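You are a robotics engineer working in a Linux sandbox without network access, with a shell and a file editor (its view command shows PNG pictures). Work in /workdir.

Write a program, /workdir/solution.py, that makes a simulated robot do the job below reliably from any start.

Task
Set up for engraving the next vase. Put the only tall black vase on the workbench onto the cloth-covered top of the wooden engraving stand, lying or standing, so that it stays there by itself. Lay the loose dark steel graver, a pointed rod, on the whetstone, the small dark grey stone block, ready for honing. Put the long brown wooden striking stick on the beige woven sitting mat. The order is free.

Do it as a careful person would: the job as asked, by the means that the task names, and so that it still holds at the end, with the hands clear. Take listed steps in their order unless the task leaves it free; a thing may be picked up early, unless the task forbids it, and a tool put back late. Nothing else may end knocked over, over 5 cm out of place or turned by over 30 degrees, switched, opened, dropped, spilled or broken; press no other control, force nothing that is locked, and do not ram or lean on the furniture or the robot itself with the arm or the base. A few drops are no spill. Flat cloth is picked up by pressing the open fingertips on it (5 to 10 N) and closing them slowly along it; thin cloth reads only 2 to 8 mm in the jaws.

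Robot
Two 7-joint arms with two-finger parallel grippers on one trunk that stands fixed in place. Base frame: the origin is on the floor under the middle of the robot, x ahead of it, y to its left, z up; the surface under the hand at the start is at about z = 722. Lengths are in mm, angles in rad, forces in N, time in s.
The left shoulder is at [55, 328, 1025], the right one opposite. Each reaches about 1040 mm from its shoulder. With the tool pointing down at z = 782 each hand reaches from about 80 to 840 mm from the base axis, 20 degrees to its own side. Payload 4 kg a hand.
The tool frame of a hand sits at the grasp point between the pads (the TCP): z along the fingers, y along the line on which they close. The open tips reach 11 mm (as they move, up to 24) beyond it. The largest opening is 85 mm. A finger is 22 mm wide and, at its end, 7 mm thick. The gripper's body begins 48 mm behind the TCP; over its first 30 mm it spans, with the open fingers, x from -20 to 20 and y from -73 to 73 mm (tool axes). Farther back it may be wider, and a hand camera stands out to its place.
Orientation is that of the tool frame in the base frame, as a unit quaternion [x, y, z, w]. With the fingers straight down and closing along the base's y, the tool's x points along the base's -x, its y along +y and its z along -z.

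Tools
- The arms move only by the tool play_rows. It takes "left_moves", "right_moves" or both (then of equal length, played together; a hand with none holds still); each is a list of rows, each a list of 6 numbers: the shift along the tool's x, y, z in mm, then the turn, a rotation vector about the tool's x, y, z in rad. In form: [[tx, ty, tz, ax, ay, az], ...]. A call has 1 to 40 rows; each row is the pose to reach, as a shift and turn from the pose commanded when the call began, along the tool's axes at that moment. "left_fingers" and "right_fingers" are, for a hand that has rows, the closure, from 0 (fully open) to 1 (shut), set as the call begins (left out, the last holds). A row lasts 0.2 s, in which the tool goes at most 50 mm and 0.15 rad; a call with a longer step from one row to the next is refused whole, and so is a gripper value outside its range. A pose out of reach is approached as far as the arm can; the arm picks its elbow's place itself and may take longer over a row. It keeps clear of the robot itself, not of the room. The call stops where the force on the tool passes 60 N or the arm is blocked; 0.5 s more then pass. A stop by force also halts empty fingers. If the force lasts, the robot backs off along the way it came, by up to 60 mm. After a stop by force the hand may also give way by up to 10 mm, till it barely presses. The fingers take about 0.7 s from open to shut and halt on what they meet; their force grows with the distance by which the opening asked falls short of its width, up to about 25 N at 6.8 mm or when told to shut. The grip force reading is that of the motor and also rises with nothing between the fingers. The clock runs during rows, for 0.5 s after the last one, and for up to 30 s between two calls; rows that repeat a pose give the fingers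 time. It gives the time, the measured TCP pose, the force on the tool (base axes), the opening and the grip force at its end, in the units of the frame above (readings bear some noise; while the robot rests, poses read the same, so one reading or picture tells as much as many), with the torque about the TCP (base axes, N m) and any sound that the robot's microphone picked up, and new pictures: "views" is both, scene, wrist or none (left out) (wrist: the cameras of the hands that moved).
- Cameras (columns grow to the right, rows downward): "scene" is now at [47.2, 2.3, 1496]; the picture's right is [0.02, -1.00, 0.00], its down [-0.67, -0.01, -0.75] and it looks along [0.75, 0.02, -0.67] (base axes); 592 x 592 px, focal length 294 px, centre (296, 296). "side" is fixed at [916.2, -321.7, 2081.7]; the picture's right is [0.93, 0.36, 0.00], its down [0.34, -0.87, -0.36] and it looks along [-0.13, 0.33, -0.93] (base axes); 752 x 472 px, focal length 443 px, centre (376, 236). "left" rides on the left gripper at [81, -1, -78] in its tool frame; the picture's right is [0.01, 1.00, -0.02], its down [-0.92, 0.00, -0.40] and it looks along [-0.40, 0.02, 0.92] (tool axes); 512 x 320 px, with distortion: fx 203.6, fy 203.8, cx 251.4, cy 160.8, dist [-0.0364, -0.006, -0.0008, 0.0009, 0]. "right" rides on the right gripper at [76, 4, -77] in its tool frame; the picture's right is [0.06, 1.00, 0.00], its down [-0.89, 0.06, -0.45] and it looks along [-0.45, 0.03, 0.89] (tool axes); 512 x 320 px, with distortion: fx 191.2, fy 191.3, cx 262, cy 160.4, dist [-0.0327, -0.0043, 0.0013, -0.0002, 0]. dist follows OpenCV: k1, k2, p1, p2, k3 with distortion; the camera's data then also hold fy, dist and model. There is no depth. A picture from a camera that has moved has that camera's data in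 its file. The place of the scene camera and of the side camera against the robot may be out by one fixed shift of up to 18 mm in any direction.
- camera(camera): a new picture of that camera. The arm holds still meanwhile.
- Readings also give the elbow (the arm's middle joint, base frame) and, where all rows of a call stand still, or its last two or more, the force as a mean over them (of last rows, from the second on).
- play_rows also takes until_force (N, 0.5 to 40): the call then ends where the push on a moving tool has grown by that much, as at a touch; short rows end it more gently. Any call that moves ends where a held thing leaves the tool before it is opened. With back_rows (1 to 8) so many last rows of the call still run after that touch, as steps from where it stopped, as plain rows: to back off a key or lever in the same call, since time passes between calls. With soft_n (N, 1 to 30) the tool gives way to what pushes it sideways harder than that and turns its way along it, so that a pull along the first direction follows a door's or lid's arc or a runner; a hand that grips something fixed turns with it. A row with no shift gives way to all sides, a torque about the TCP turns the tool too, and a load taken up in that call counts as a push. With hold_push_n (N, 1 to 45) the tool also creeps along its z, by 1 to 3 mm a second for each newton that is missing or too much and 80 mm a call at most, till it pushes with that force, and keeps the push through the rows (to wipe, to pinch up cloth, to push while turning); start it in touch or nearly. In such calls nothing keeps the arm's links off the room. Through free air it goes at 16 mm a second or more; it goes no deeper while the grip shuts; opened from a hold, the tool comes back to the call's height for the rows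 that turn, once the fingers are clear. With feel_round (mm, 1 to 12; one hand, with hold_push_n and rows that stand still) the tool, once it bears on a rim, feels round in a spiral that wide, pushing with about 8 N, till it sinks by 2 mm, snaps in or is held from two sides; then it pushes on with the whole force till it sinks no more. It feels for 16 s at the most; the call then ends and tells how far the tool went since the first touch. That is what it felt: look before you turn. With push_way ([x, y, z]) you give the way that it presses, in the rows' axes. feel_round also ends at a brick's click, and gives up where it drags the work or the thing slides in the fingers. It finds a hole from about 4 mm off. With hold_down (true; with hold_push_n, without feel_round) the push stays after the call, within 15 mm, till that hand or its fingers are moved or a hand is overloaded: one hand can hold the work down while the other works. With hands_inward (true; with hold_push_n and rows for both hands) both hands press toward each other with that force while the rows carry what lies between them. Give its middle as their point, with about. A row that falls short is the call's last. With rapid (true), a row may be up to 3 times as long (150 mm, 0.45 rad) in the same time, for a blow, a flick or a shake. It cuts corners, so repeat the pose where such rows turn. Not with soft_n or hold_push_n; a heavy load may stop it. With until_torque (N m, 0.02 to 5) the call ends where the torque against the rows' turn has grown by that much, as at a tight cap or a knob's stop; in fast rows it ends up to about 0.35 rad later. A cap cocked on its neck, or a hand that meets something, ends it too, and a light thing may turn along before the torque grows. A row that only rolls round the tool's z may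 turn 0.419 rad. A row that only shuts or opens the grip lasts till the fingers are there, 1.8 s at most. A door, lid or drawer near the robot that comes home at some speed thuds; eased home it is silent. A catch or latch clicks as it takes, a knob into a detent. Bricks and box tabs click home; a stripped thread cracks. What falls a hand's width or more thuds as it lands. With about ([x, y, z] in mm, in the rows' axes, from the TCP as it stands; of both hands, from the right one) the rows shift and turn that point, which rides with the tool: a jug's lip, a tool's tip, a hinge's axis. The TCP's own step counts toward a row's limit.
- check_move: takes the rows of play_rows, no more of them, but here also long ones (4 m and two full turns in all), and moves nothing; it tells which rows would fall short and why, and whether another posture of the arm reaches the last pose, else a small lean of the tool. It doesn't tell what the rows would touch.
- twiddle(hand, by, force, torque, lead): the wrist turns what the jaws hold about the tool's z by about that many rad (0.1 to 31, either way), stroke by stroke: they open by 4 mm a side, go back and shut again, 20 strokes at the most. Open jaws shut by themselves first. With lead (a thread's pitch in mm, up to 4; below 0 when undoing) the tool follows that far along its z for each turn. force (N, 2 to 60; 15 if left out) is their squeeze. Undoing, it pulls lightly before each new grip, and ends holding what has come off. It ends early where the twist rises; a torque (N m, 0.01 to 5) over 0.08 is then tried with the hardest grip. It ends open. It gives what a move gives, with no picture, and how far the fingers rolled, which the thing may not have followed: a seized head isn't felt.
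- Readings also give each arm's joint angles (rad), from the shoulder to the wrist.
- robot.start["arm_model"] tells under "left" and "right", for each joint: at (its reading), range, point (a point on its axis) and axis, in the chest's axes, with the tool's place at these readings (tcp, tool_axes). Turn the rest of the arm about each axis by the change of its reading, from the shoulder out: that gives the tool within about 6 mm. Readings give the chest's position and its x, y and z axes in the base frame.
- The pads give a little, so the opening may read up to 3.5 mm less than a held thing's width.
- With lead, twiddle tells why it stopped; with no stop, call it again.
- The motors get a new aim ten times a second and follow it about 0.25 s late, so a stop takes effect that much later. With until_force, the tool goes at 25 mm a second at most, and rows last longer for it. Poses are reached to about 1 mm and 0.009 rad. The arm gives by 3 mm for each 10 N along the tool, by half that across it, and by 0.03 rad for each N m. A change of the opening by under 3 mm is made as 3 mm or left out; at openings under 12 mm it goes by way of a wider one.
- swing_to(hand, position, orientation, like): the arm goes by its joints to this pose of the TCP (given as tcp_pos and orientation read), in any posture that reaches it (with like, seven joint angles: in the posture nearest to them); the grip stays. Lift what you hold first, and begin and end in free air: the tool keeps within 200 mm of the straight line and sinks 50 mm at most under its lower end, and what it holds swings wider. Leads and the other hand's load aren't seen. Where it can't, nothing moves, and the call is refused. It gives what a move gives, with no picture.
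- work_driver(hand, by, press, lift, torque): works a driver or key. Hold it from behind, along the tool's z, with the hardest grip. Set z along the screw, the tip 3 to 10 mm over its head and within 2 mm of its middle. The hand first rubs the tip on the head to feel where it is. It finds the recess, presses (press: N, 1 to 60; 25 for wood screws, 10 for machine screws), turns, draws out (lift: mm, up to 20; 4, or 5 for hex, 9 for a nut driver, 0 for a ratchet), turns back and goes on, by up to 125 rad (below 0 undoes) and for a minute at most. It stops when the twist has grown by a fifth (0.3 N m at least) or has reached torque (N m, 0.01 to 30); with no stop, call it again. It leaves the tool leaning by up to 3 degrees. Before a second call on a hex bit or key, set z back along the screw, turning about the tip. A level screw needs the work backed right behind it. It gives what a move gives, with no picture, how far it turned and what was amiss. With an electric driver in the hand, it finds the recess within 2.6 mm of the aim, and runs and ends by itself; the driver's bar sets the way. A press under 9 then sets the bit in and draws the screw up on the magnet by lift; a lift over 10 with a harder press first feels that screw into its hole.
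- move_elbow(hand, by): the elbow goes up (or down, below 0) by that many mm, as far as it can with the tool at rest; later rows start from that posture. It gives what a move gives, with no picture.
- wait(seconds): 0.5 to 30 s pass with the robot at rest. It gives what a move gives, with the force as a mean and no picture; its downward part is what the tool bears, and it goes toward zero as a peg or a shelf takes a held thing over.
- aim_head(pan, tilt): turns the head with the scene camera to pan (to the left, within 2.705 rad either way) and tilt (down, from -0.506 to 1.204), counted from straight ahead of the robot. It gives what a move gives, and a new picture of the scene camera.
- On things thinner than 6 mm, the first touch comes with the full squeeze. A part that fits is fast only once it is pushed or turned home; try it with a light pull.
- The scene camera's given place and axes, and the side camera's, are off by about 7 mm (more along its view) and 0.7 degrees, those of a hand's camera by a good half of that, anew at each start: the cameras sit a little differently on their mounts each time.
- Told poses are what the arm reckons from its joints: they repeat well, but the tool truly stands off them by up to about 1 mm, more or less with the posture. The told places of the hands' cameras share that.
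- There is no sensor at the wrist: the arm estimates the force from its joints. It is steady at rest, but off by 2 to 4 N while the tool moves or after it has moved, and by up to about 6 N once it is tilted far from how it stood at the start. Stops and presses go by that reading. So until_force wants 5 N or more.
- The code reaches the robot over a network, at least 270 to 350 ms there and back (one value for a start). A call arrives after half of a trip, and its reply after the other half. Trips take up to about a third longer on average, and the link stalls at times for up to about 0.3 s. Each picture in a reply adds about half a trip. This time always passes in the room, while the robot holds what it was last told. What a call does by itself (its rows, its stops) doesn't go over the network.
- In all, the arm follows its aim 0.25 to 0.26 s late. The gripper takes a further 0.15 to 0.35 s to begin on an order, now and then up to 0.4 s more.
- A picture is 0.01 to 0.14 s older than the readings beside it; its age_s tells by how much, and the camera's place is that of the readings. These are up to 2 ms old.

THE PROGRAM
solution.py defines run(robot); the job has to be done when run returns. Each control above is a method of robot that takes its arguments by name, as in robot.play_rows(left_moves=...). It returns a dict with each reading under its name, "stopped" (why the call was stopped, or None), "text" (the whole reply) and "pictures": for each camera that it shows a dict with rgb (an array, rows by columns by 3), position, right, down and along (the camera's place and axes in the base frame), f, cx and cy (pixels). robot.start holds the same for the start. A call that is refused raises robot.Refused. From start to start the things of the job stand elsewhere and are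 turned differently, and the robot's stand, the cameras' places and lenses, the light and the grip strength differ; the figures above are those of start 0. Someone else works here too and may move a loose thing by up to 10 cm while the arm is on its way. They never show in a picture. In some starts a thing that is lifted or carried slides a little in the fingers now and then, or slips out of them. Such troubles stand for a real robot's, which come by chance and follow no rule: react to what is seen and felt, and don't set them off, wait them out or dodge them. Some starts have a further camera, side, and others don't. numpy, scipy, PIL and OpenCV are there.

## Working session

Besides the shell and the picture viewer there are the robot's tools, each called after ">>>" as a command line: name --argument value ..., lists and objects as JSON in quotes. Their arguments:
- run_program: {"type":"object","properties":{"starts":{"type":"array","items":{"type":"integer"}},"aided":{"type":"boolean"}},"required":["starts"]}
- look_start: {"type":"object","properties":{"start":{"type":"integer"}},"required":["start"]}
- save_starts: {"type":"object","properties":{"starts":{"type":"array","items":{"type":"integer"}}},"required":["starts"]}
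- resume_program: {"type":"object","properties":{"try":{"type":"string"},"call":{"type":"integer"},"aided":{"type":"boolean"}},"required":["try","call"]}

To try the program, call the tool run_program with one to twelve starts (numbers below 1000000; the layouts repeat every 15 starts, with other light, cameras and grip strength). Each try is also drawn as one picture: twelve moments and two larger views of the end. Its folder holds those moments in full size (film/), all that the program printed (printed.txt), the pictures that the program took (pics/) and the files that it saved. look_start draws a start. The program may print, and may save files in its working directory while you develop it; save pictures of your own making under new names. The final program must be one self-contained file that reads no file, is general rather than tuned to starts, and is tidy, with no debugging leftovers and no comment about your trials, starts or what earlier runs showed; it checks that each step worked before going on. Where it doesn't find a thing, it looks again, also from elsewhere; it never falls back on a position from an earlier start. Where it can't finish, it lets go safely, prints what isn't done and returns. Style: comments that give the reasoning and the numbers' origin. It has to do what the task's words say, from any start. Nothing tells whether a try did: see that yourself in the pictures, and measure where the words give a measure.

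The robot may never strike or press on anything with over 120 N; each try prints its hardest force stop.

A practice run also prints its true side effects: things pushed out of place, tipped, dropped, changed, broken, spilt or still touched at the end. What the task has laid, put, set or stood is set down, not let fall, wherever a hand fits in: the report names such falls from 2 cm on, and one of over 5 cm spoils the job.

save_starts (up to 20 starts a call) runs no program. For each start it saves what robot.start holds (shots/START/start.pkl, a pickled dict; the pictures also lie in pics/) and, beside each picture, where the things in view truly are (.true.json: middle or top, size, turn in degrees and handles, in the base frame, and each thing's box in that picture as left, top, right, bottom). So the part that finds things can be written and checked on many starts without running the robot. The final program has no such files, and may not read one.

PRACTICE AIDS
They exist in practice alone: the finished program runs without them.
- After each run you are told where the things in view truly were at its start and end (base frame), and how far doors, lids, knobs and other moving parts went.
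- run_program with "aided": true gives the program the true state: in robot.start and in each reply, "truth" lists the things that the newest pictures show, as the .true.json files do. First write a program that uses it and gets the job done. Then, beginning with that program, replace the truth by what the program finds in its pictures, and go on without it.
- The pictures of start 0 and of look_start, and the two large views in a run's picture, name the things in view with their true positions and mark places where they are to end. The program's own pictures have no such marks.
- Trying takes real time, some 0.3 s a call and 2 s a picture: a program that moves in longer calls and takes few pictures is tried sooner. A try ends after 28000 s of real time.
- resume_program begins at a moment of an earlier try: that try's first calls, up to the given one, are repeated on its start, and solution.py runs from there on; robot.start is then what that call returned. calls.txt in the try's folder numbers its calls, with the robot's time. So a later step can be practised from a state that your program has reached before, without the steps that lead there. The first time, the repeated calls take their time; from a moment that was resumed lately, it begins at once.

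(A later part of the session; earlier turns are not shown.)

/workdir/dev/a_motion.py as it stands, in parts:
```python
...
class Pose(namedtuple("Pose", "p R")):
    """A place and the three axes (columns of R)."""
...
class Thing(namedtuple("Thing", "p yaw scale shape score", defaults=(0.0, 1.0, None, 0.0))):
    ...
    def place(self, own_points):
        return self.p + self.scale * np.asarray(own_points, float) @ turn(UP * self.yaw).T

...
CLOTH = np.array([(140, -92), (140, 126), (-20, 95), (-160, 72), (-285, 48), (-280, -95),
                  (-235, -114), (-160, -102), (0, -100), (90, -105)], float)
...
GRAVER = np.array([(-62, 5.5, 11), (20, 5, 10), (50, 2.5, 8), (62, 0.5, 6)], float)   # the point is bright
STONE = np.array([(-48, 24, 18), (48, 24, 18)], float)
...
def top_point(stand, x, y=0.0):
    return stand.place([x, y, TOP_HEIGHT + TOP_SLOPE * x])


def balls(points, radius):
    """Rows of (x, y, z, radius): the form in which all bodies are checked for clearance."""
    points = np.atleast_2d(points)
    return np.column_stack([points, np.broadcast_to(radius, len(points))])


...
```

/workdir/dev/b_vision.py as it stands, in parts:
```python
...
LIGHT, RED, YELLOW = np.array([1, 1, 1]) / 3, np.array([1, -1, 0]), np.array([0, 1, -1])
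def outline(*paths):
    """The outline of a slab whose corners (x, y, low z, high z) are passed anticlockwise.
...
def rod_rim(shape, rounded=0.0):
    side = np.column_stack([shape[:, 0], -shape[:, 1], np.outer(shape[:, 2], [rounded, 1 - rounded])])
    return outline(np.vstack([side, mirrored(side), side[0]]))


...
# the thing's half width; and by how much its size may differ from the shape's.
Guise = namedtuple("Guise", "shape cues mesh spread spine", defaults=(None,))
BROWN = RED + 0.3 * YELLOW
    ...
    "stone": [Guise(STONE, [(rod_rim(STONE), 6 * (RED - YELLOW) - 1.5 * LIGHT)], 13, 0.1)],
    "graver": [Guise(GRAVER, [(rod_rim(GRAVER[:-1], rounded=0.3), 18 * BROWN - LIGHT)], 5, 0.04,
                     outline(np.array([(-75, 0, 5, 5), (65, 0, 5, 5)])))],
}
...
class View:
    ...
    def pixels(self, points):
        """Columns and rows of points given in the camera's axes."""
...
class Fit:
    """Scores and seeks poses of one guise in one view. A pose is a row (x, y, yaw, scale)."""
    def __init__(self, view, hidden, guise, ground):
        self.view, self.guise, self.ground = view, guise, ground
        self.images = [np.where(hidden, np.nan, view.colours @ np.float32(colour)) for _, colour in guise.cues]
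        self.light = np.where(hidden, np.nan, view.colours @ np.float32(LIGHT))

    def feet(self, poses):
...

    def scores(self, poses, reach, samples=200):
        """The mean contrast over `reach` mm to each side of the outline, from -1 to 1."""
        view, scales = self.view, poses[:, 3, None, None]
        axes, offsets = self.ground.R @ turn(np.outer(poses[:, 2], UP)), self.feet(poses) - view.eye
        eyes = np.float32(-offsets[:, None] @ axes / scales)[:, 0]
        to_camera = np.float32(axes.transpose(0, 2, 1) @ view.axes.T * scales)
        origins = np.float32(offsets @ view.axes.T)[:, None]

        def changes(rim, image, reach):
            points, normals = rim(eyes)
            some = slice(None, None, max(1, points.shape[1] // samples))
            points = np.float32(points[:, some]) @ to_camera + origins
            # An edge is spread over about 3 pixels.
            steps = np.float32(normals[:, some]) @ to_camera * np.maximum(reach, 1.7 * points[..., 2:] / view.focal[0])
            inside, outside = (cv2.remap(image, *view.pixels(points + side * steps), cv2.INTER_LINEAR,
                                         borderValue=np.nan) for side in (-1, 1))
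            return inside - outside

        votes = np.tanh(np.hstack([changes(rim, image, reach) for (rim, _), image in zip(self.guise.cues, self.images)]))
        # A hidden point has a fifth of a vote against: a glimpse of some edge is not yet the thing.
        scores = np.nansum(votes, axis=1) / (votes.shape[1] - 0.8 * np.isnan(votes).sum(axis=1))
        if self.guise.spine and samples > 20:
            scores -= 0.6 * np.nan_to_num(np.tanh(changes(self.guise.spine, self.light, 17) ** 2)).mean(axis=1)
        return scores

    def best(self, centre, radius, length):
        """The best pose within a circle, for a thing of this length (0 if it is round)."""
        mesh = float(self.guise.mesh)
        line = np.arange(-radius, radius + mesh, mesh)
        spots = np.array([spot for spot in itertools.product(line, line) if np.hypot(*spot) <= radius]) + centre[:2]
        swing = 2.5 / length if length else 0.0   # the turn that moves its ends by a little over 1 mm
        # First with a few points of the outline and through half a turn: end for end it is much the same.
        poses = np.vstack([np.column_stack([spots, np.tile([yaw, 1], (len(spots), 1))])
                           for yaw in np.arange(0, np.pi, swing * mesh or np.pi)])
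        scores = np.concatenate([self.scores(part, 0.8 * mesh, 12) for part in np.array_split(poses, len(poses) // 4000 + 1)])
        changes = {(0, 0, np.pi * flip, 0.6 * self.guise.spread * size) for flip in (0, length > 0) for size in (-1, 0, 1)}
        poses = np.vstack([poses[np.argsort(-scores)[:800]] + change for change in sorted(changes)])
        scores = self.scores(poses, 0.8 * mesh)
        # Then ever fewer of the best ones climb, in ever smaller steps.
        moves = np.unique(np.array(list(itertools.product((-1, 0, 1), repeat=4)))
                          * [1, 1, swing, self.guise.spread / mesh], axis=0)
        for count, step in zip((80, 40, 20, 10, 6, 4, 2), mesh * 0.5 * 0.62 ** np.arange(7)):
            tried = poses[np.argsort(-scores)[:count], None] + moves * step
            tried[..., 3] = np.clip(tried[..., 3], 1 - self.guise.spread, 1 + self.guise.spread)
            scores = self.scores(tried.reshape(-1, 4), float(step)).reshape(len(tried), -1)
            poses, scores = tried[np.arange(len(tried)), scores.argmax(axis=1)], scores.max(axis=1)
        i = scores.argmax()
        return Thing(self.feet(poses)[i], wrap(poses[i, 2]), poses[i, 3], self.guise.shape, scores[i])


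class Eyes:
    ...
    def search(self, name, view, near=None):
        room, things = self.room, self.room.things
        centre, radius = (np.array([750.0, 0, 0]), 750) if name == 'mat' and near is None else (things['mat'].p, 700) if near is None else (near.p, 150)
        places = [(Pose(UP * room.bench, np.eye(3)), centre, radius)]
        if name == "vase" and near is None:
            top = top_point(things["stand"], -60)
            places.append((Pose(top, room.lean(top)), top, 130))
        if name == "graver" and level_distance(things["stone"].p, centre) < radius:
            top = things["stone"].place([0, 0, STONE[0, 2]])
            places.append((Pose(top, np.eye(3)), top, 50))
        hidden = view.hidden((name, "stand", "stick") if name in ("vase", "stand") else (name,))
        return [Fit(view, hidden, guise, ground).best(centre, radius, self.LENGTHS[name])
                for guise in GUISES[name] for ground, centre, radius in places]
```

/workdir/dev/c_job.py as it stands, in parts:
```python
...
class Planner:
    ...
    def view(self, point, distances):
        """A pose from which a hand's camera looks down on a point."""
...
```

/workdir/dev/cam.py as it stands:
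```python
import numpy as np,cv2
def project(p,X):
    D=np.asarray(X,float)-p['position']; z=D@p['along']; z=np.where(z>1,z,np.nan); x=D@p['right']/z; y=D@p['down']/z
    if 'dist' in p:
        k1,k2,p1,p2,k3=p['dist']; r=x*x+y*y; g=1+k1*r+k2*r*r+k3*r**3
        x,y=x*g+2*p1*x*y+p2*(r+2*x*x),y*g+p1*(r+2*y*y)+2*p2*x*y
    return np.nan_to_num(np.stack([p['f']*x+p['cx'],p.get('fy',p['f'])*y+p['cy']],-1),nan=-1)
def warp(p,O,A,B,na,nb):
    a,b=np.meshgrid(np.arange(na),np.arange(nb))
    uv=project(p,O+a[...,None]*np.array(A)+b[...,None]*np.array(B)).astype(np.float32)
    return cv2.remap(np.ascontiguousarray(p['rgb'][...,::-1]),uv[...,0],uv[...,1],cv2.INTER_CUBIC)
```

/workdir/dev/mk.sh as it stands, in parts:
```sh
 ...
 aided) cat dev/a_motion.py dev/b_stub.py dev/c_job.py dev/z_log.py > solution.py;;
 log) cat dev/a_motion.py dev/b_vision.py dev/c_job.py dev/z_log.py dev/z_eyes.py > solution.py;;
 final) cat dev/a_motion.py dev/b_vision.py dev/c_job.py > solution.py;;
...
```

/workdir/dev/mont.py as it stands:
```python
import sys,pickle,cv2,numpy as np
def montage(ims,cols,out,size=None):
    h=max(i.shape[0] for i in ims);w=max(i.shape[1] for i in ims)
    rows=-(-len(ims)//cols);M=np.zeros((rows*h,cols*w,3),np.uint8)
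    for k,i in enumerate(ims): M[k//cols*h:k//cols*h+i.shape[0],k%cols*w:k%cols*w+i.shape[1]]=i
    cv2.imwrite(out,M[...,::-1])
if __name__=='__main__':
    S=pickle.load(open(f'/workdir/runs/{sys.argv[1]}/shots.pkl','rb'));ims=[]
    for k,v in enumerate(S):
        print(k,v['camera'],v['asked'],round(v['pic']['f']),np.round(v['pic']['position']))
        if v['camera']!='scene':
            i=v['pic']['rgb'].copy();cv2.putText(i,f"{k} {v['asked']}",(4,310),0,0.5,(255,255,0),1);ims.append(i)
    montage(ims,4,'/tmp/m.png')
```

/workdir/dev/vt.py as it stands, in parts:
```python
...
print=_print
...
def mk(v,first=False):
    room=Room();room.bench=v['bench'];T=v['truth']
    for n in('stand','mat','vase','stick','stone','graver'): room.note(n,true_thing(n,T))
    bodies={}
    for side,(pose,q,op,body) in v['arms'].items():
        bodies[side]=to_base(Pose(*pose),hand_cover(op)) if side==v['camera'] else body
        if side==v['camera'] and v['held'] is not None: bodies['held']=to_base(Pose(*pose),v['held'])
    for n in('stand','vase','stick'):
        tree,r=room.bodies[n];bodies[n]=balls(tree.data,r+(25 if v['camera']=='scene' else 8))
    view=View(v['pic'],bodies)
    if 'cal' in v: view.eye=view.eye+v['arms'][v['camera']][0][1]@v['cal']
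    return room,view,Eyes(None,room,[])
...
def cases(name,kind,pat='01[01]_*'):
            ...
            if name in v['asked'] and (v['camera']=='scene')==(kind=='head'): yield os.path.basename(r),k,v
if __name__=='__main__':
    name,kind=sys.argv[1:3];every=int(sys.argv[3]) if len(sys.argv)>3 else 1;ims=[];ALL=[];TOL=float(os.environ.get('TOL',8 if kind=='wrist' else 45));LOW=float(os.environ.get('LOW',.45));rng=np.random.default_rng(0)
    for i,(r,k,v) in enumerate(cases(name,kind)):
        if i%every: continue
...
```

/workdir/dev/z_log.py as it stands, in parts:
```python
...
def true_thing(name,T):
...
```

View /tmp/m_gh.png

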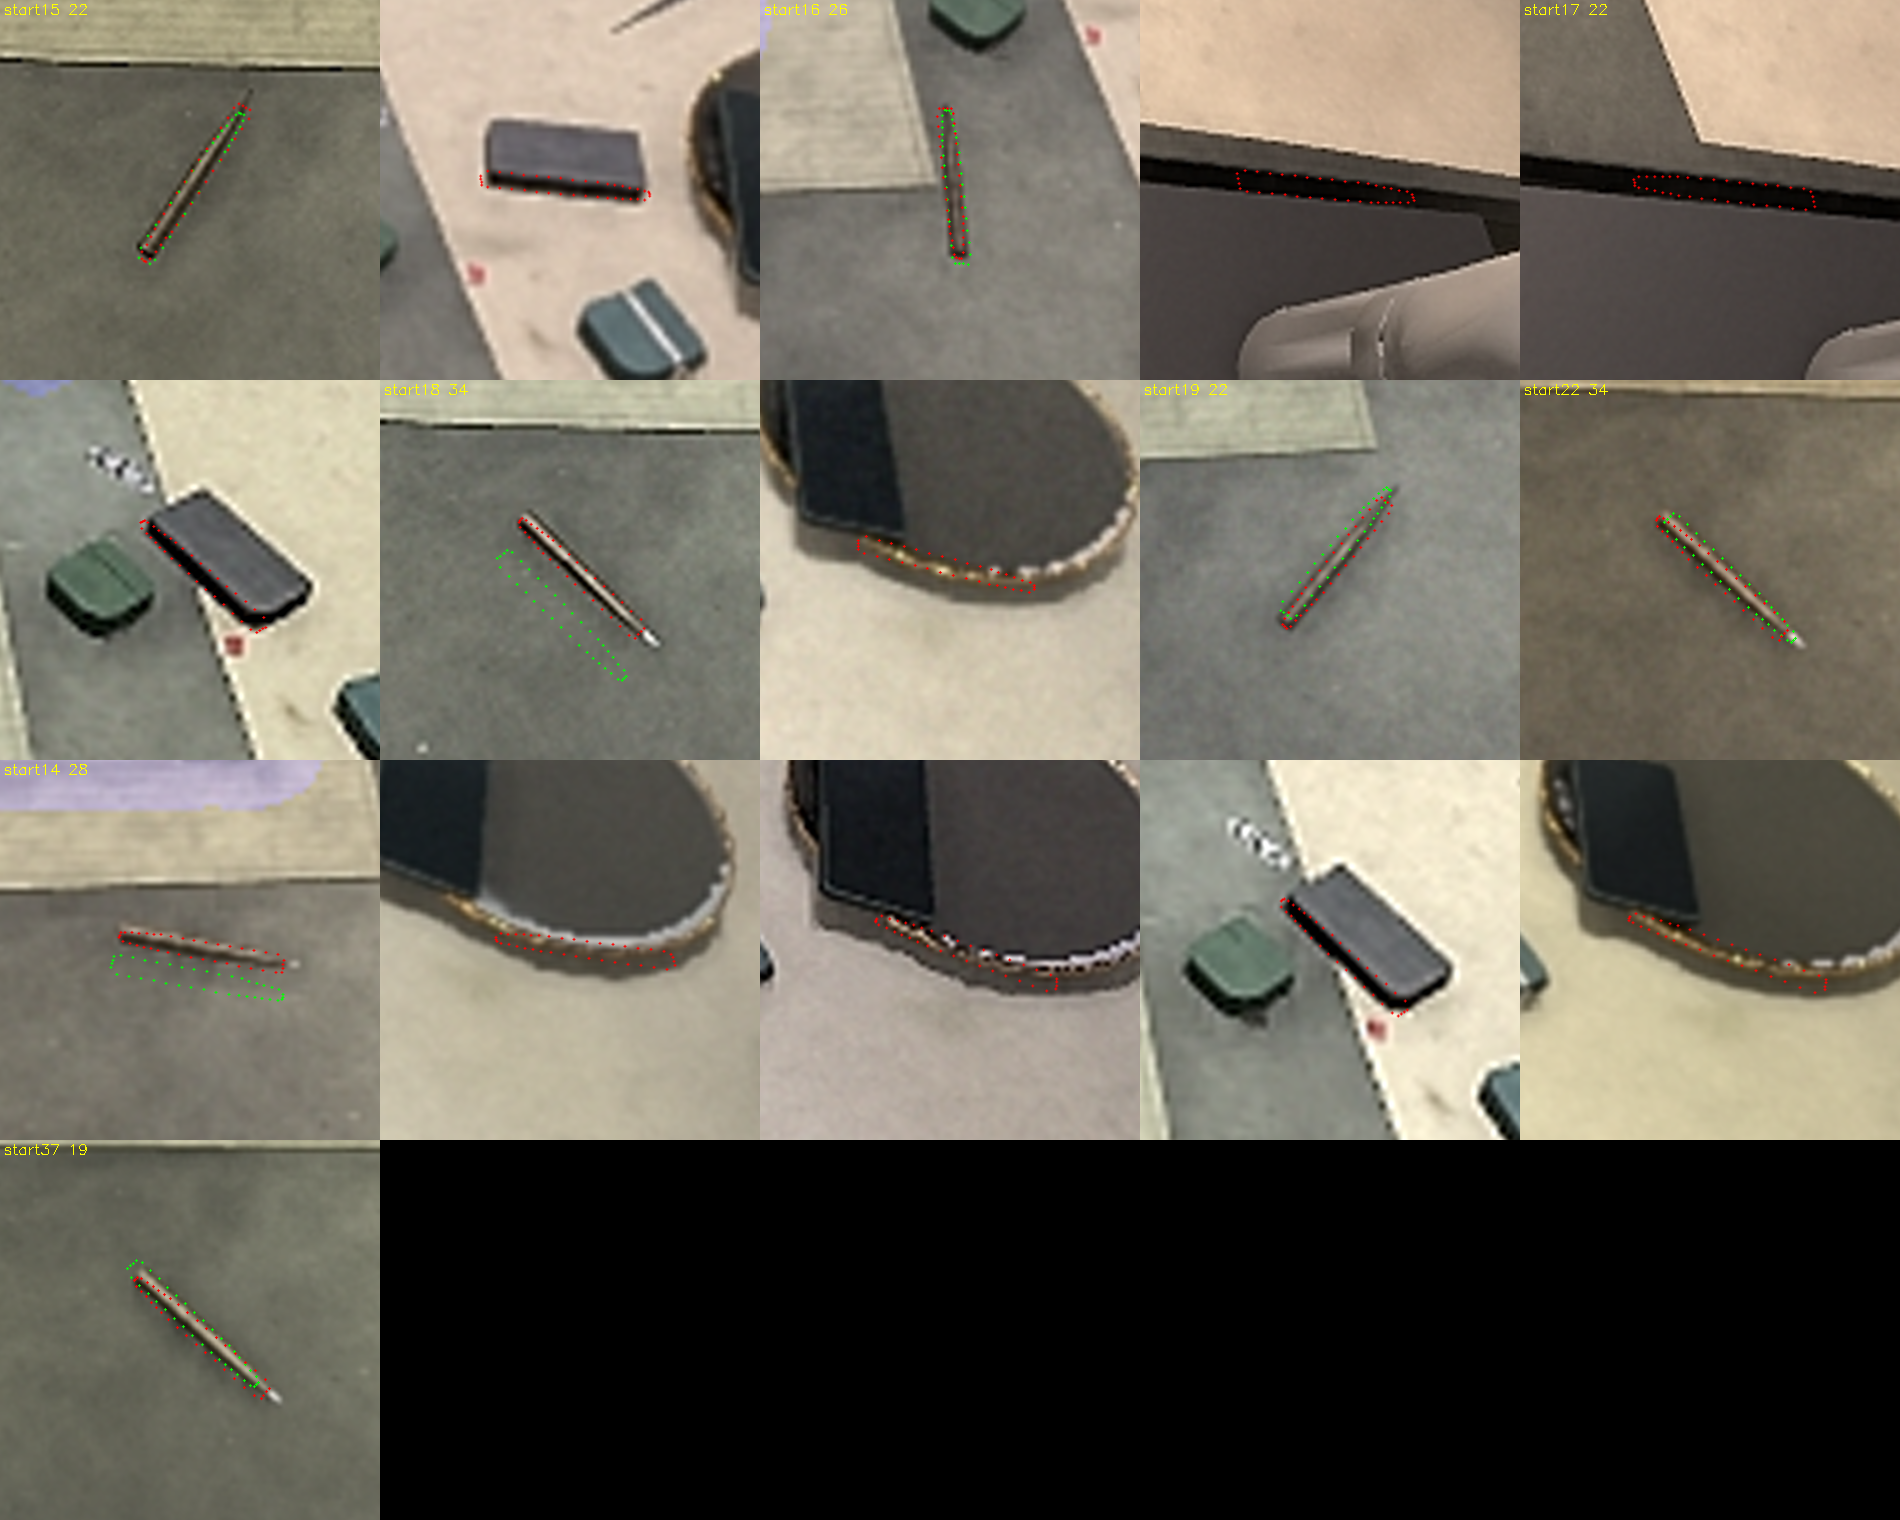

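```bash
cd /workdir && python3 - <<'E'
p='dev/b_vision.py';s=open(p).read()
s=s.replace('''"shape cues mesh spread spine", defaults=(None,))''','''"shape cues mesh spread")''')
s=s.replace(", 5, 0.04,\n                     outline(np.array([(-75, 0, 5, 5), (65, 0, 5, 5)])))]",", 5, 0.04)]")
s=s.replace("18 * BROWN - LIGHT)]","18 * BROWN - LIGHT), (rod_rim(GRAVER[-2:], rounded=0.4), 3 * LIGHT)]")
old=s[s.index("        def changes(rim"):s.index("    def best(")]
s=s.replace(old,'''        def colours(image, points):
            return cv2.remap(image, *view.pixels(points), cv2.INTER_LINEAR, borderValue=np.nan)

        votes = []
        for (rim, _), image in zip(self.guise.cues[:1 if rough else None], self.images):
            points, normals = rim(eyes)
            some = slice(None, None, points.shape[1] // 12 if rough else 1)
            points = np.float32(points[:, some]) @ to_camera + origins
            # An edge is spread over about 3 pixels.
            steps = np.float32(normals[:, some]) @ to_camera * np.maximum(reach, 1.7 * points[..., 2:] / view.focal[0])
            votes.append(np.tanh(colours(image, points - steps) - colours(image, points + steps)))
        votes = np.hstack(votes)
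        # A hidden point has a fifth of a vote against: a glimpse of some edge is not yet the thing.
        scores = np.nansum(votes, axis=1) / (votes.shape[1] - 0.8 * np.isnan(votes).sum(axis=1))
        if self.guise.shape is GRAVER and not rough:
            # Rims and edges make thin lines too, but they run on: look for a ridge beyond each end.
            for x in GRAVER[[0, -1], 0] * 1.3:
                cut = colours(self.images[0], np.linspace((x, -30, 5), (x, 30, 5), 21) @ to_camera + origins)
                ridge = np.nan_to_num(cut[:, 4:-4] - np.maximum(cut[:, :-8], cut[:, 8:])).max(axis=1, initial=0)
                scores -= 0.25 * np.tanh(ridge ** 2 / 2)
        return scores

''')
s=s.replace("reach, samples=200)","reach, rough=False)")
s=s.replace("        self.light = np.where(hidden, np.nan, view.colours @ np.float32(LIGHT))\n","")
s=s.replace("0.8 * mesh, 12)","0.8 * mesh, rough=True)")
old=s[s.index('        if name == "graver" and level_distance'):s.index("        return [Fit(")]
s=s.replace(old,'''        ignore = (name, "stand", "stick", "stone") if name in ("vase", "stand") else (name,)
        if name == "graver" and near is not None and near.p[2] > room.bench + 10:
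            top = things["stone"].place([0, 0, STONE[0, 2]])
            places = [(Pose(top, np.eye(3)), top, 40)]
            ignore = ("stone",)
        hidden = view.hidden(ignore)
''')
open(p,'w').write(s)
p='dev/vt.py';s=open(p).read()
s=s.replace("for n in('stand','vase','stick'):\n        tree,r=room.bodies[n];bodies[n]=balls(tree.data,r+(25 if v['camera']=='scene' else 8))","for n in('stand','vase','stick','stone'):\n        tree,r=room.bodies[n];bodies[n]=balls(tree.data,r+(25 if v['camera']=='scene' else 8))")
open(p,'w').write(s)
E
(timeout 550 python3 dev/vt.py graver head 2; cp /tmp/m.png /tmp/m_gh.png) > /tmp/o1 & 
for a in  "graver wrist" "vase head 2"; do timeout 500 python3 dev/vt.py $a; done; wait; cat /tmp/o1
```

```text
graver wrist 48 dx dy yaw scale% score false time
[[-3.12 -1.62 -0.49 -3.24  0.59  0.31  0.09]
 [-2.71 -0.77 -0.   -0.72  0.77  0.34  0.11]
 [-1.12  0.19  0.48  1.77  0.86  0.44  0.24]
 [-0.13  1.16  1.12  3.44  0.95  0.51  0.33]
 [ 1.28  2.29  2.47  4.    0.96  0.57  0.38]]
start15 13 d [89. 35.  8.] yaw 0 sc 1.00/1.00 [0.39 0.82] 0.2s
start20 20 d [56. 13.  6.] yaw 0 sc 1.00/1.00 [0.36 0.81] 0.2s
start23 13 d [35. 31.  3.] yaw 0 sc 1.00/1.00 [0.34 0.8 ] 0.2s
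vase head 45 dx dy yaw scale% score false time
[[-18.81 -24.64   0.     0.     0.8    0.28   0.08]
 [ -5.29 -19.1    0.     0.     0.82   0.32   0.09]
 [  8.82  -2.26   0.     0.     0.86   0.38   0.09]
 [ 34.33  11.43   0.     0.     0.89   0.45   0.1 ]
 [ 88.96  34.65   0.     0.     0.91   0.46   0.16]]
  close false 010_start15 22 0.69 0.67 [  94. -602.   -0.]
start15 22 d [-10.   0.  -0.] yaw 180 sc 1.04/1.00 [0.69] 8.7s
  close false 010_start16 26 0.71 0.67 [-133. -287.   -1.]
start16 26 d [ 156. -278.   -1.] yaw -4 sc 1.00/1.00 [0.71] 7.4s
  close false 010_start17 22 0.84 0.71 [  85. -580.   -0.]
  close false 010_start18 34 0.75 0.64 [  87. -596.   -1.]
  close false 010_start19 22 0.70 0.73 [  50. -594.   -1.]
start19 22 d [471. -34.  -1.] yaw -164 sc 0.96/1.00 [0.7] 6.2s
  close false 010_start20 41 0.72 0.69 [ 101. -600.   -1.]
start20 41 d [-26.  -5.  -1.] yaw 179 sc 0.96/1.00 [0.72] 6.5s
  close false 010_start21 22 0.80 0.66 [  90. -574.   -1.]
  close false 010_start22 34 0.74 0.66 [  66. -573.   -2.]
  close false 011_start14 28 0.66 0.59 [  92. -584.    2.]
  close false 011_start24 22 0.73 0.67 [  79. -569.   -1.]
  close false 011_start25 22 0.71 0.68 [  75. -606.   -0.]
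  close false 011_start26 22 0.69 0.68 [  73. -585.   -1.]
start26 22 d [-23.   6.  -1.] yaw 180 sc 1.02/1.00 [0.69] 6.3s
  close false 011_start33 19 0.72 0.66 [  77. -588.   -1.]
  close false 011_start35 14 0.70 0.69 [-156. -347.   -1.]
start35 14 d [281. 232.  -1.] yaw -107 sc 0.96/1.00 [0.7] 6.3s
  close false 011_start37 19 0.69 0.69 [ -60. -664.   -1.]
graver head 16 dx dy yaw scale% score false time
[[ -25.74 -277.61 -164.27   -4.      0.66    0.59    3.02]
 [ -16.74  -25.52  -55.72   -3.77    0.69    0.63    3.08]
 [  -1.16   -0.71    1.81   -1.17    0.72    0.67    3.22]
 [ 218.06   23.97  179.42    1.39    0.8     0.7     4.03]
 [ 470.79  232.29  179.9     4.      0.84    0.73    4.08]]
```

```bash
cd /workdir && python3 - <<'E'
p='dev/b_vision.py';s=open(p).read()
s=s.replace('''                scores -= 0.25 * np.tanh(ridge ** 2 / 2)
''','''                scores -= 0.25 * np.tanh(ridge ** 2 / 2)
            for x in (-50, -20, 10, 40):
                cut = colours(self.light, np.linspace((x, -30, 5), (x, 30, 5), 8) @ to_camera + origins)
                scores -= 0.15 * np.nan_to_num(np.tanh((cut[:, :3] - cut[:, :4:-1]) ** 2)).mean(axis=1)
''')
s=s.replace("for _, colour in guise.cues]\n","for _, colour in guise.cues]\n        self.light = np.where(hidden, np.nan, view.colours @ np.float32(LIGHT))\n")
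open(p,'w').write(s)
p='dev/vt.py';s=open(p).read()
s=s.replace("if __name__=='__main__':\n","if __name__=='__main__':\n    exec(os.environ.get('X',''))\n")
open(p,'w').write(s)
E
export OMP_NUM_THREADS=1 OPENBLAS_NUM_THREADS=1
(timeout 550 python3 dev/vt.py graver head 2; cp /tmp/m.png /tmp/m_gh.png) > /tmp/o1 & 
X="g=GUISES['graver'][0];GUISES['graver']=[g._replace(cues=g.cues[:1])]" timeout 550 python3 dev/vt.py graver head 2; wait; cat /tmp/o1;  python3 dev/vt.py graver wrist
```

```text
start15 22 d [-10.   0.  -0.] yaw -180 sc 1.04/1.00 [0.87] 6.4s
  close false 010_start16 26 0.82 0.82 [-131. -287.   -1.]
start16 26 d [ 220. -285.   -1.] yaw -7 sc 1.02/1.00 [0.82] 6.5s
start18 34 d [-22.  26.  -1.] yaw -179 sc 0.98/1.00 [0.85] 6.2s
start19 22 d [-19.  -4.  -1.] yaw -180 sc 0.97/1.00 [0.81] 6.1s
start22 34 d [-19.  -3.  -2.] yaw -178 sc 1.01/1.00 [0.83] 6.0s
start14 28 d [-13.  19.   2.] yaw 180 sc 0.98/1.00 [0.83] 6.3s
  close false 011_start25 22 0.77 0.62 [-408.  136.   -0.]
start37 19 d [-4. -3. -1.] yaw -178 sc 1.00/1.00 [0.78] 6.5s
graver head 16 dx dy yaw scale% score false time
[[ -22.21 -284.72 -180.     -4.      0.77    0.51    2.96]
 [ -18.84  -10.62 -179.46   -4.      0.8     0.53    2.98]
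 [  -6.91   -2.28   -0.99   -1.95    0.84    0.62    3.12]
 [  11.66   20.64    1.88    1.15    0.91    0.7     3.34]
 [ 219.56   26.02  179.78    3.82    0.96    0.82    3.59]]
start15 22 d [-10.   0.  -0.] yaw -180 sc 1.04/1.00 [0.69] 6.5s
  close false 010_start16 26 0.65 0.59 [  75. -590.   -1.]
start16 26 d [-11.   1.  -1.] yaw 180 sc 0.98/1.00 [0.65] 6.6s
start19 22 d [-21.  -4.  -1.] yaw -180 sc 1.00/1.00 [0.63] 6.2s
start20 41 d [-26.  -4.  -1.] yaw 179 sc 0.97/1.00 [0.72] 6.6s
start26 22 d [-23.   6.  -1.] yaw 180 sc 1.02/1.00 [0.69] 6.3s
start35 14 d [ 1. -2. -1.] yaw 179 sc 0.96/1.00 [0.68] 6.5s
graver head 16 dx dy yaw scale% score false time
[[ -25.5   -16.74 -179.84   -4.      0.63    0.42    2.96]
 [ -21.93   -5.03  -91.22   -2.95    0.65    0.46    3.  ]
 [  -3.85   -0.65    2.14   -1.14    0.71    0.49    3.14]
 [   4.     20.6   179.47    1.39    0.8     0.55    3.36]
 [   9.89   25.9   179.55    3.89    0.84    0.59    3.43]]
start19 27 d [-23.   0.   4.] yaw -0 sc 0.99/1.00 [0.61] 0.2s
graver wrist 48 dx dy yaw scale% score false time
[[-22.71  -1.54  -0.75  -4.     0.55   0.26   0.11]
 [ -2.6   -0.82  -0.16  -0.32   0.65   0.3    0.12]
 [ -1.09   0.28   0.47   1.76   0.79   0.4    0.25]
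 [ -0.14   1.06   1.13   3.47   0.87   0.51   0.26]
 [  1.52   1.6    2.05   4.     0.94   0.57   0.27]]
```

```bash
cd /workdir && cat > dev/v6.py <<'E'
import sys;sys.path.insert(0,'/workdir/dev')
from vt import *
from cam import warp
def cp(v):
    p=dict(v['pic']);p['cx']-=.5;p['cy']-=.5;p['position']=np.array(p['position'])+v['arms'][v['camera']][0][1]@v['cal'];return p
A=[]
for r,k,v in cases('stand','wrist'):
    t=true_thing('stand',v['truth']);O=top_point(t,-330,160)
    A.append(warp(cp(v),O,(top_point(t,-329,160)-O)*.5,(top_point(t,-330,159)-O)*.5,1020,640)[...,::-1].copy())
    print(r,round(v['bench']-v['truth']['graver']['foot_top_z'][0],1),end='; ')
m=np.mean(A,0).astype(np.uint8)
for x in range(-320,180,20):
    for y in range(-140,160,20): cv2.circle(m,((x+330)*2,(160-y)*2),1+(x%100==0 and y%100==0)*2,(255,0,0),-1)
cv2.polylines(m,[np.int32((CLOTH*[1,-1]+[330,160])*2)],True,(0,255,0))
s=[cv2.resize(a,(340,213),interpolation=cv2.INTER_AREA) for a in A]
b=cv2.imread('/tmp/m_stick.png')[...,::-1]
montage([np.vstack([np.hstack([m[:639],np.vstack(s[:3]),np.vstack(s[3:6])]),cv2.resize(b,(1700,680))])],1,'/tmp/m.png')
E
python3 dev/v6.py
```

```text
010_start15 -0.3; 010_start16 -0.8; 010_start17 -0.1; 010_start18 -0.6; 010_start19 -0.8; 010_start20 -0.6; 010_start21 -1.2; 010_start22 -2.2; 011_start14 2.2; 011_start23 -0.5; 011_start24 -0.7; 011_start25 -0.5; 011_start26 -1.3; 011_start27 -0.7; 011_start28 -1.3; 011_start33 -0.8; 011_start35 -1.2; 011_start37 -1.0; 
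```

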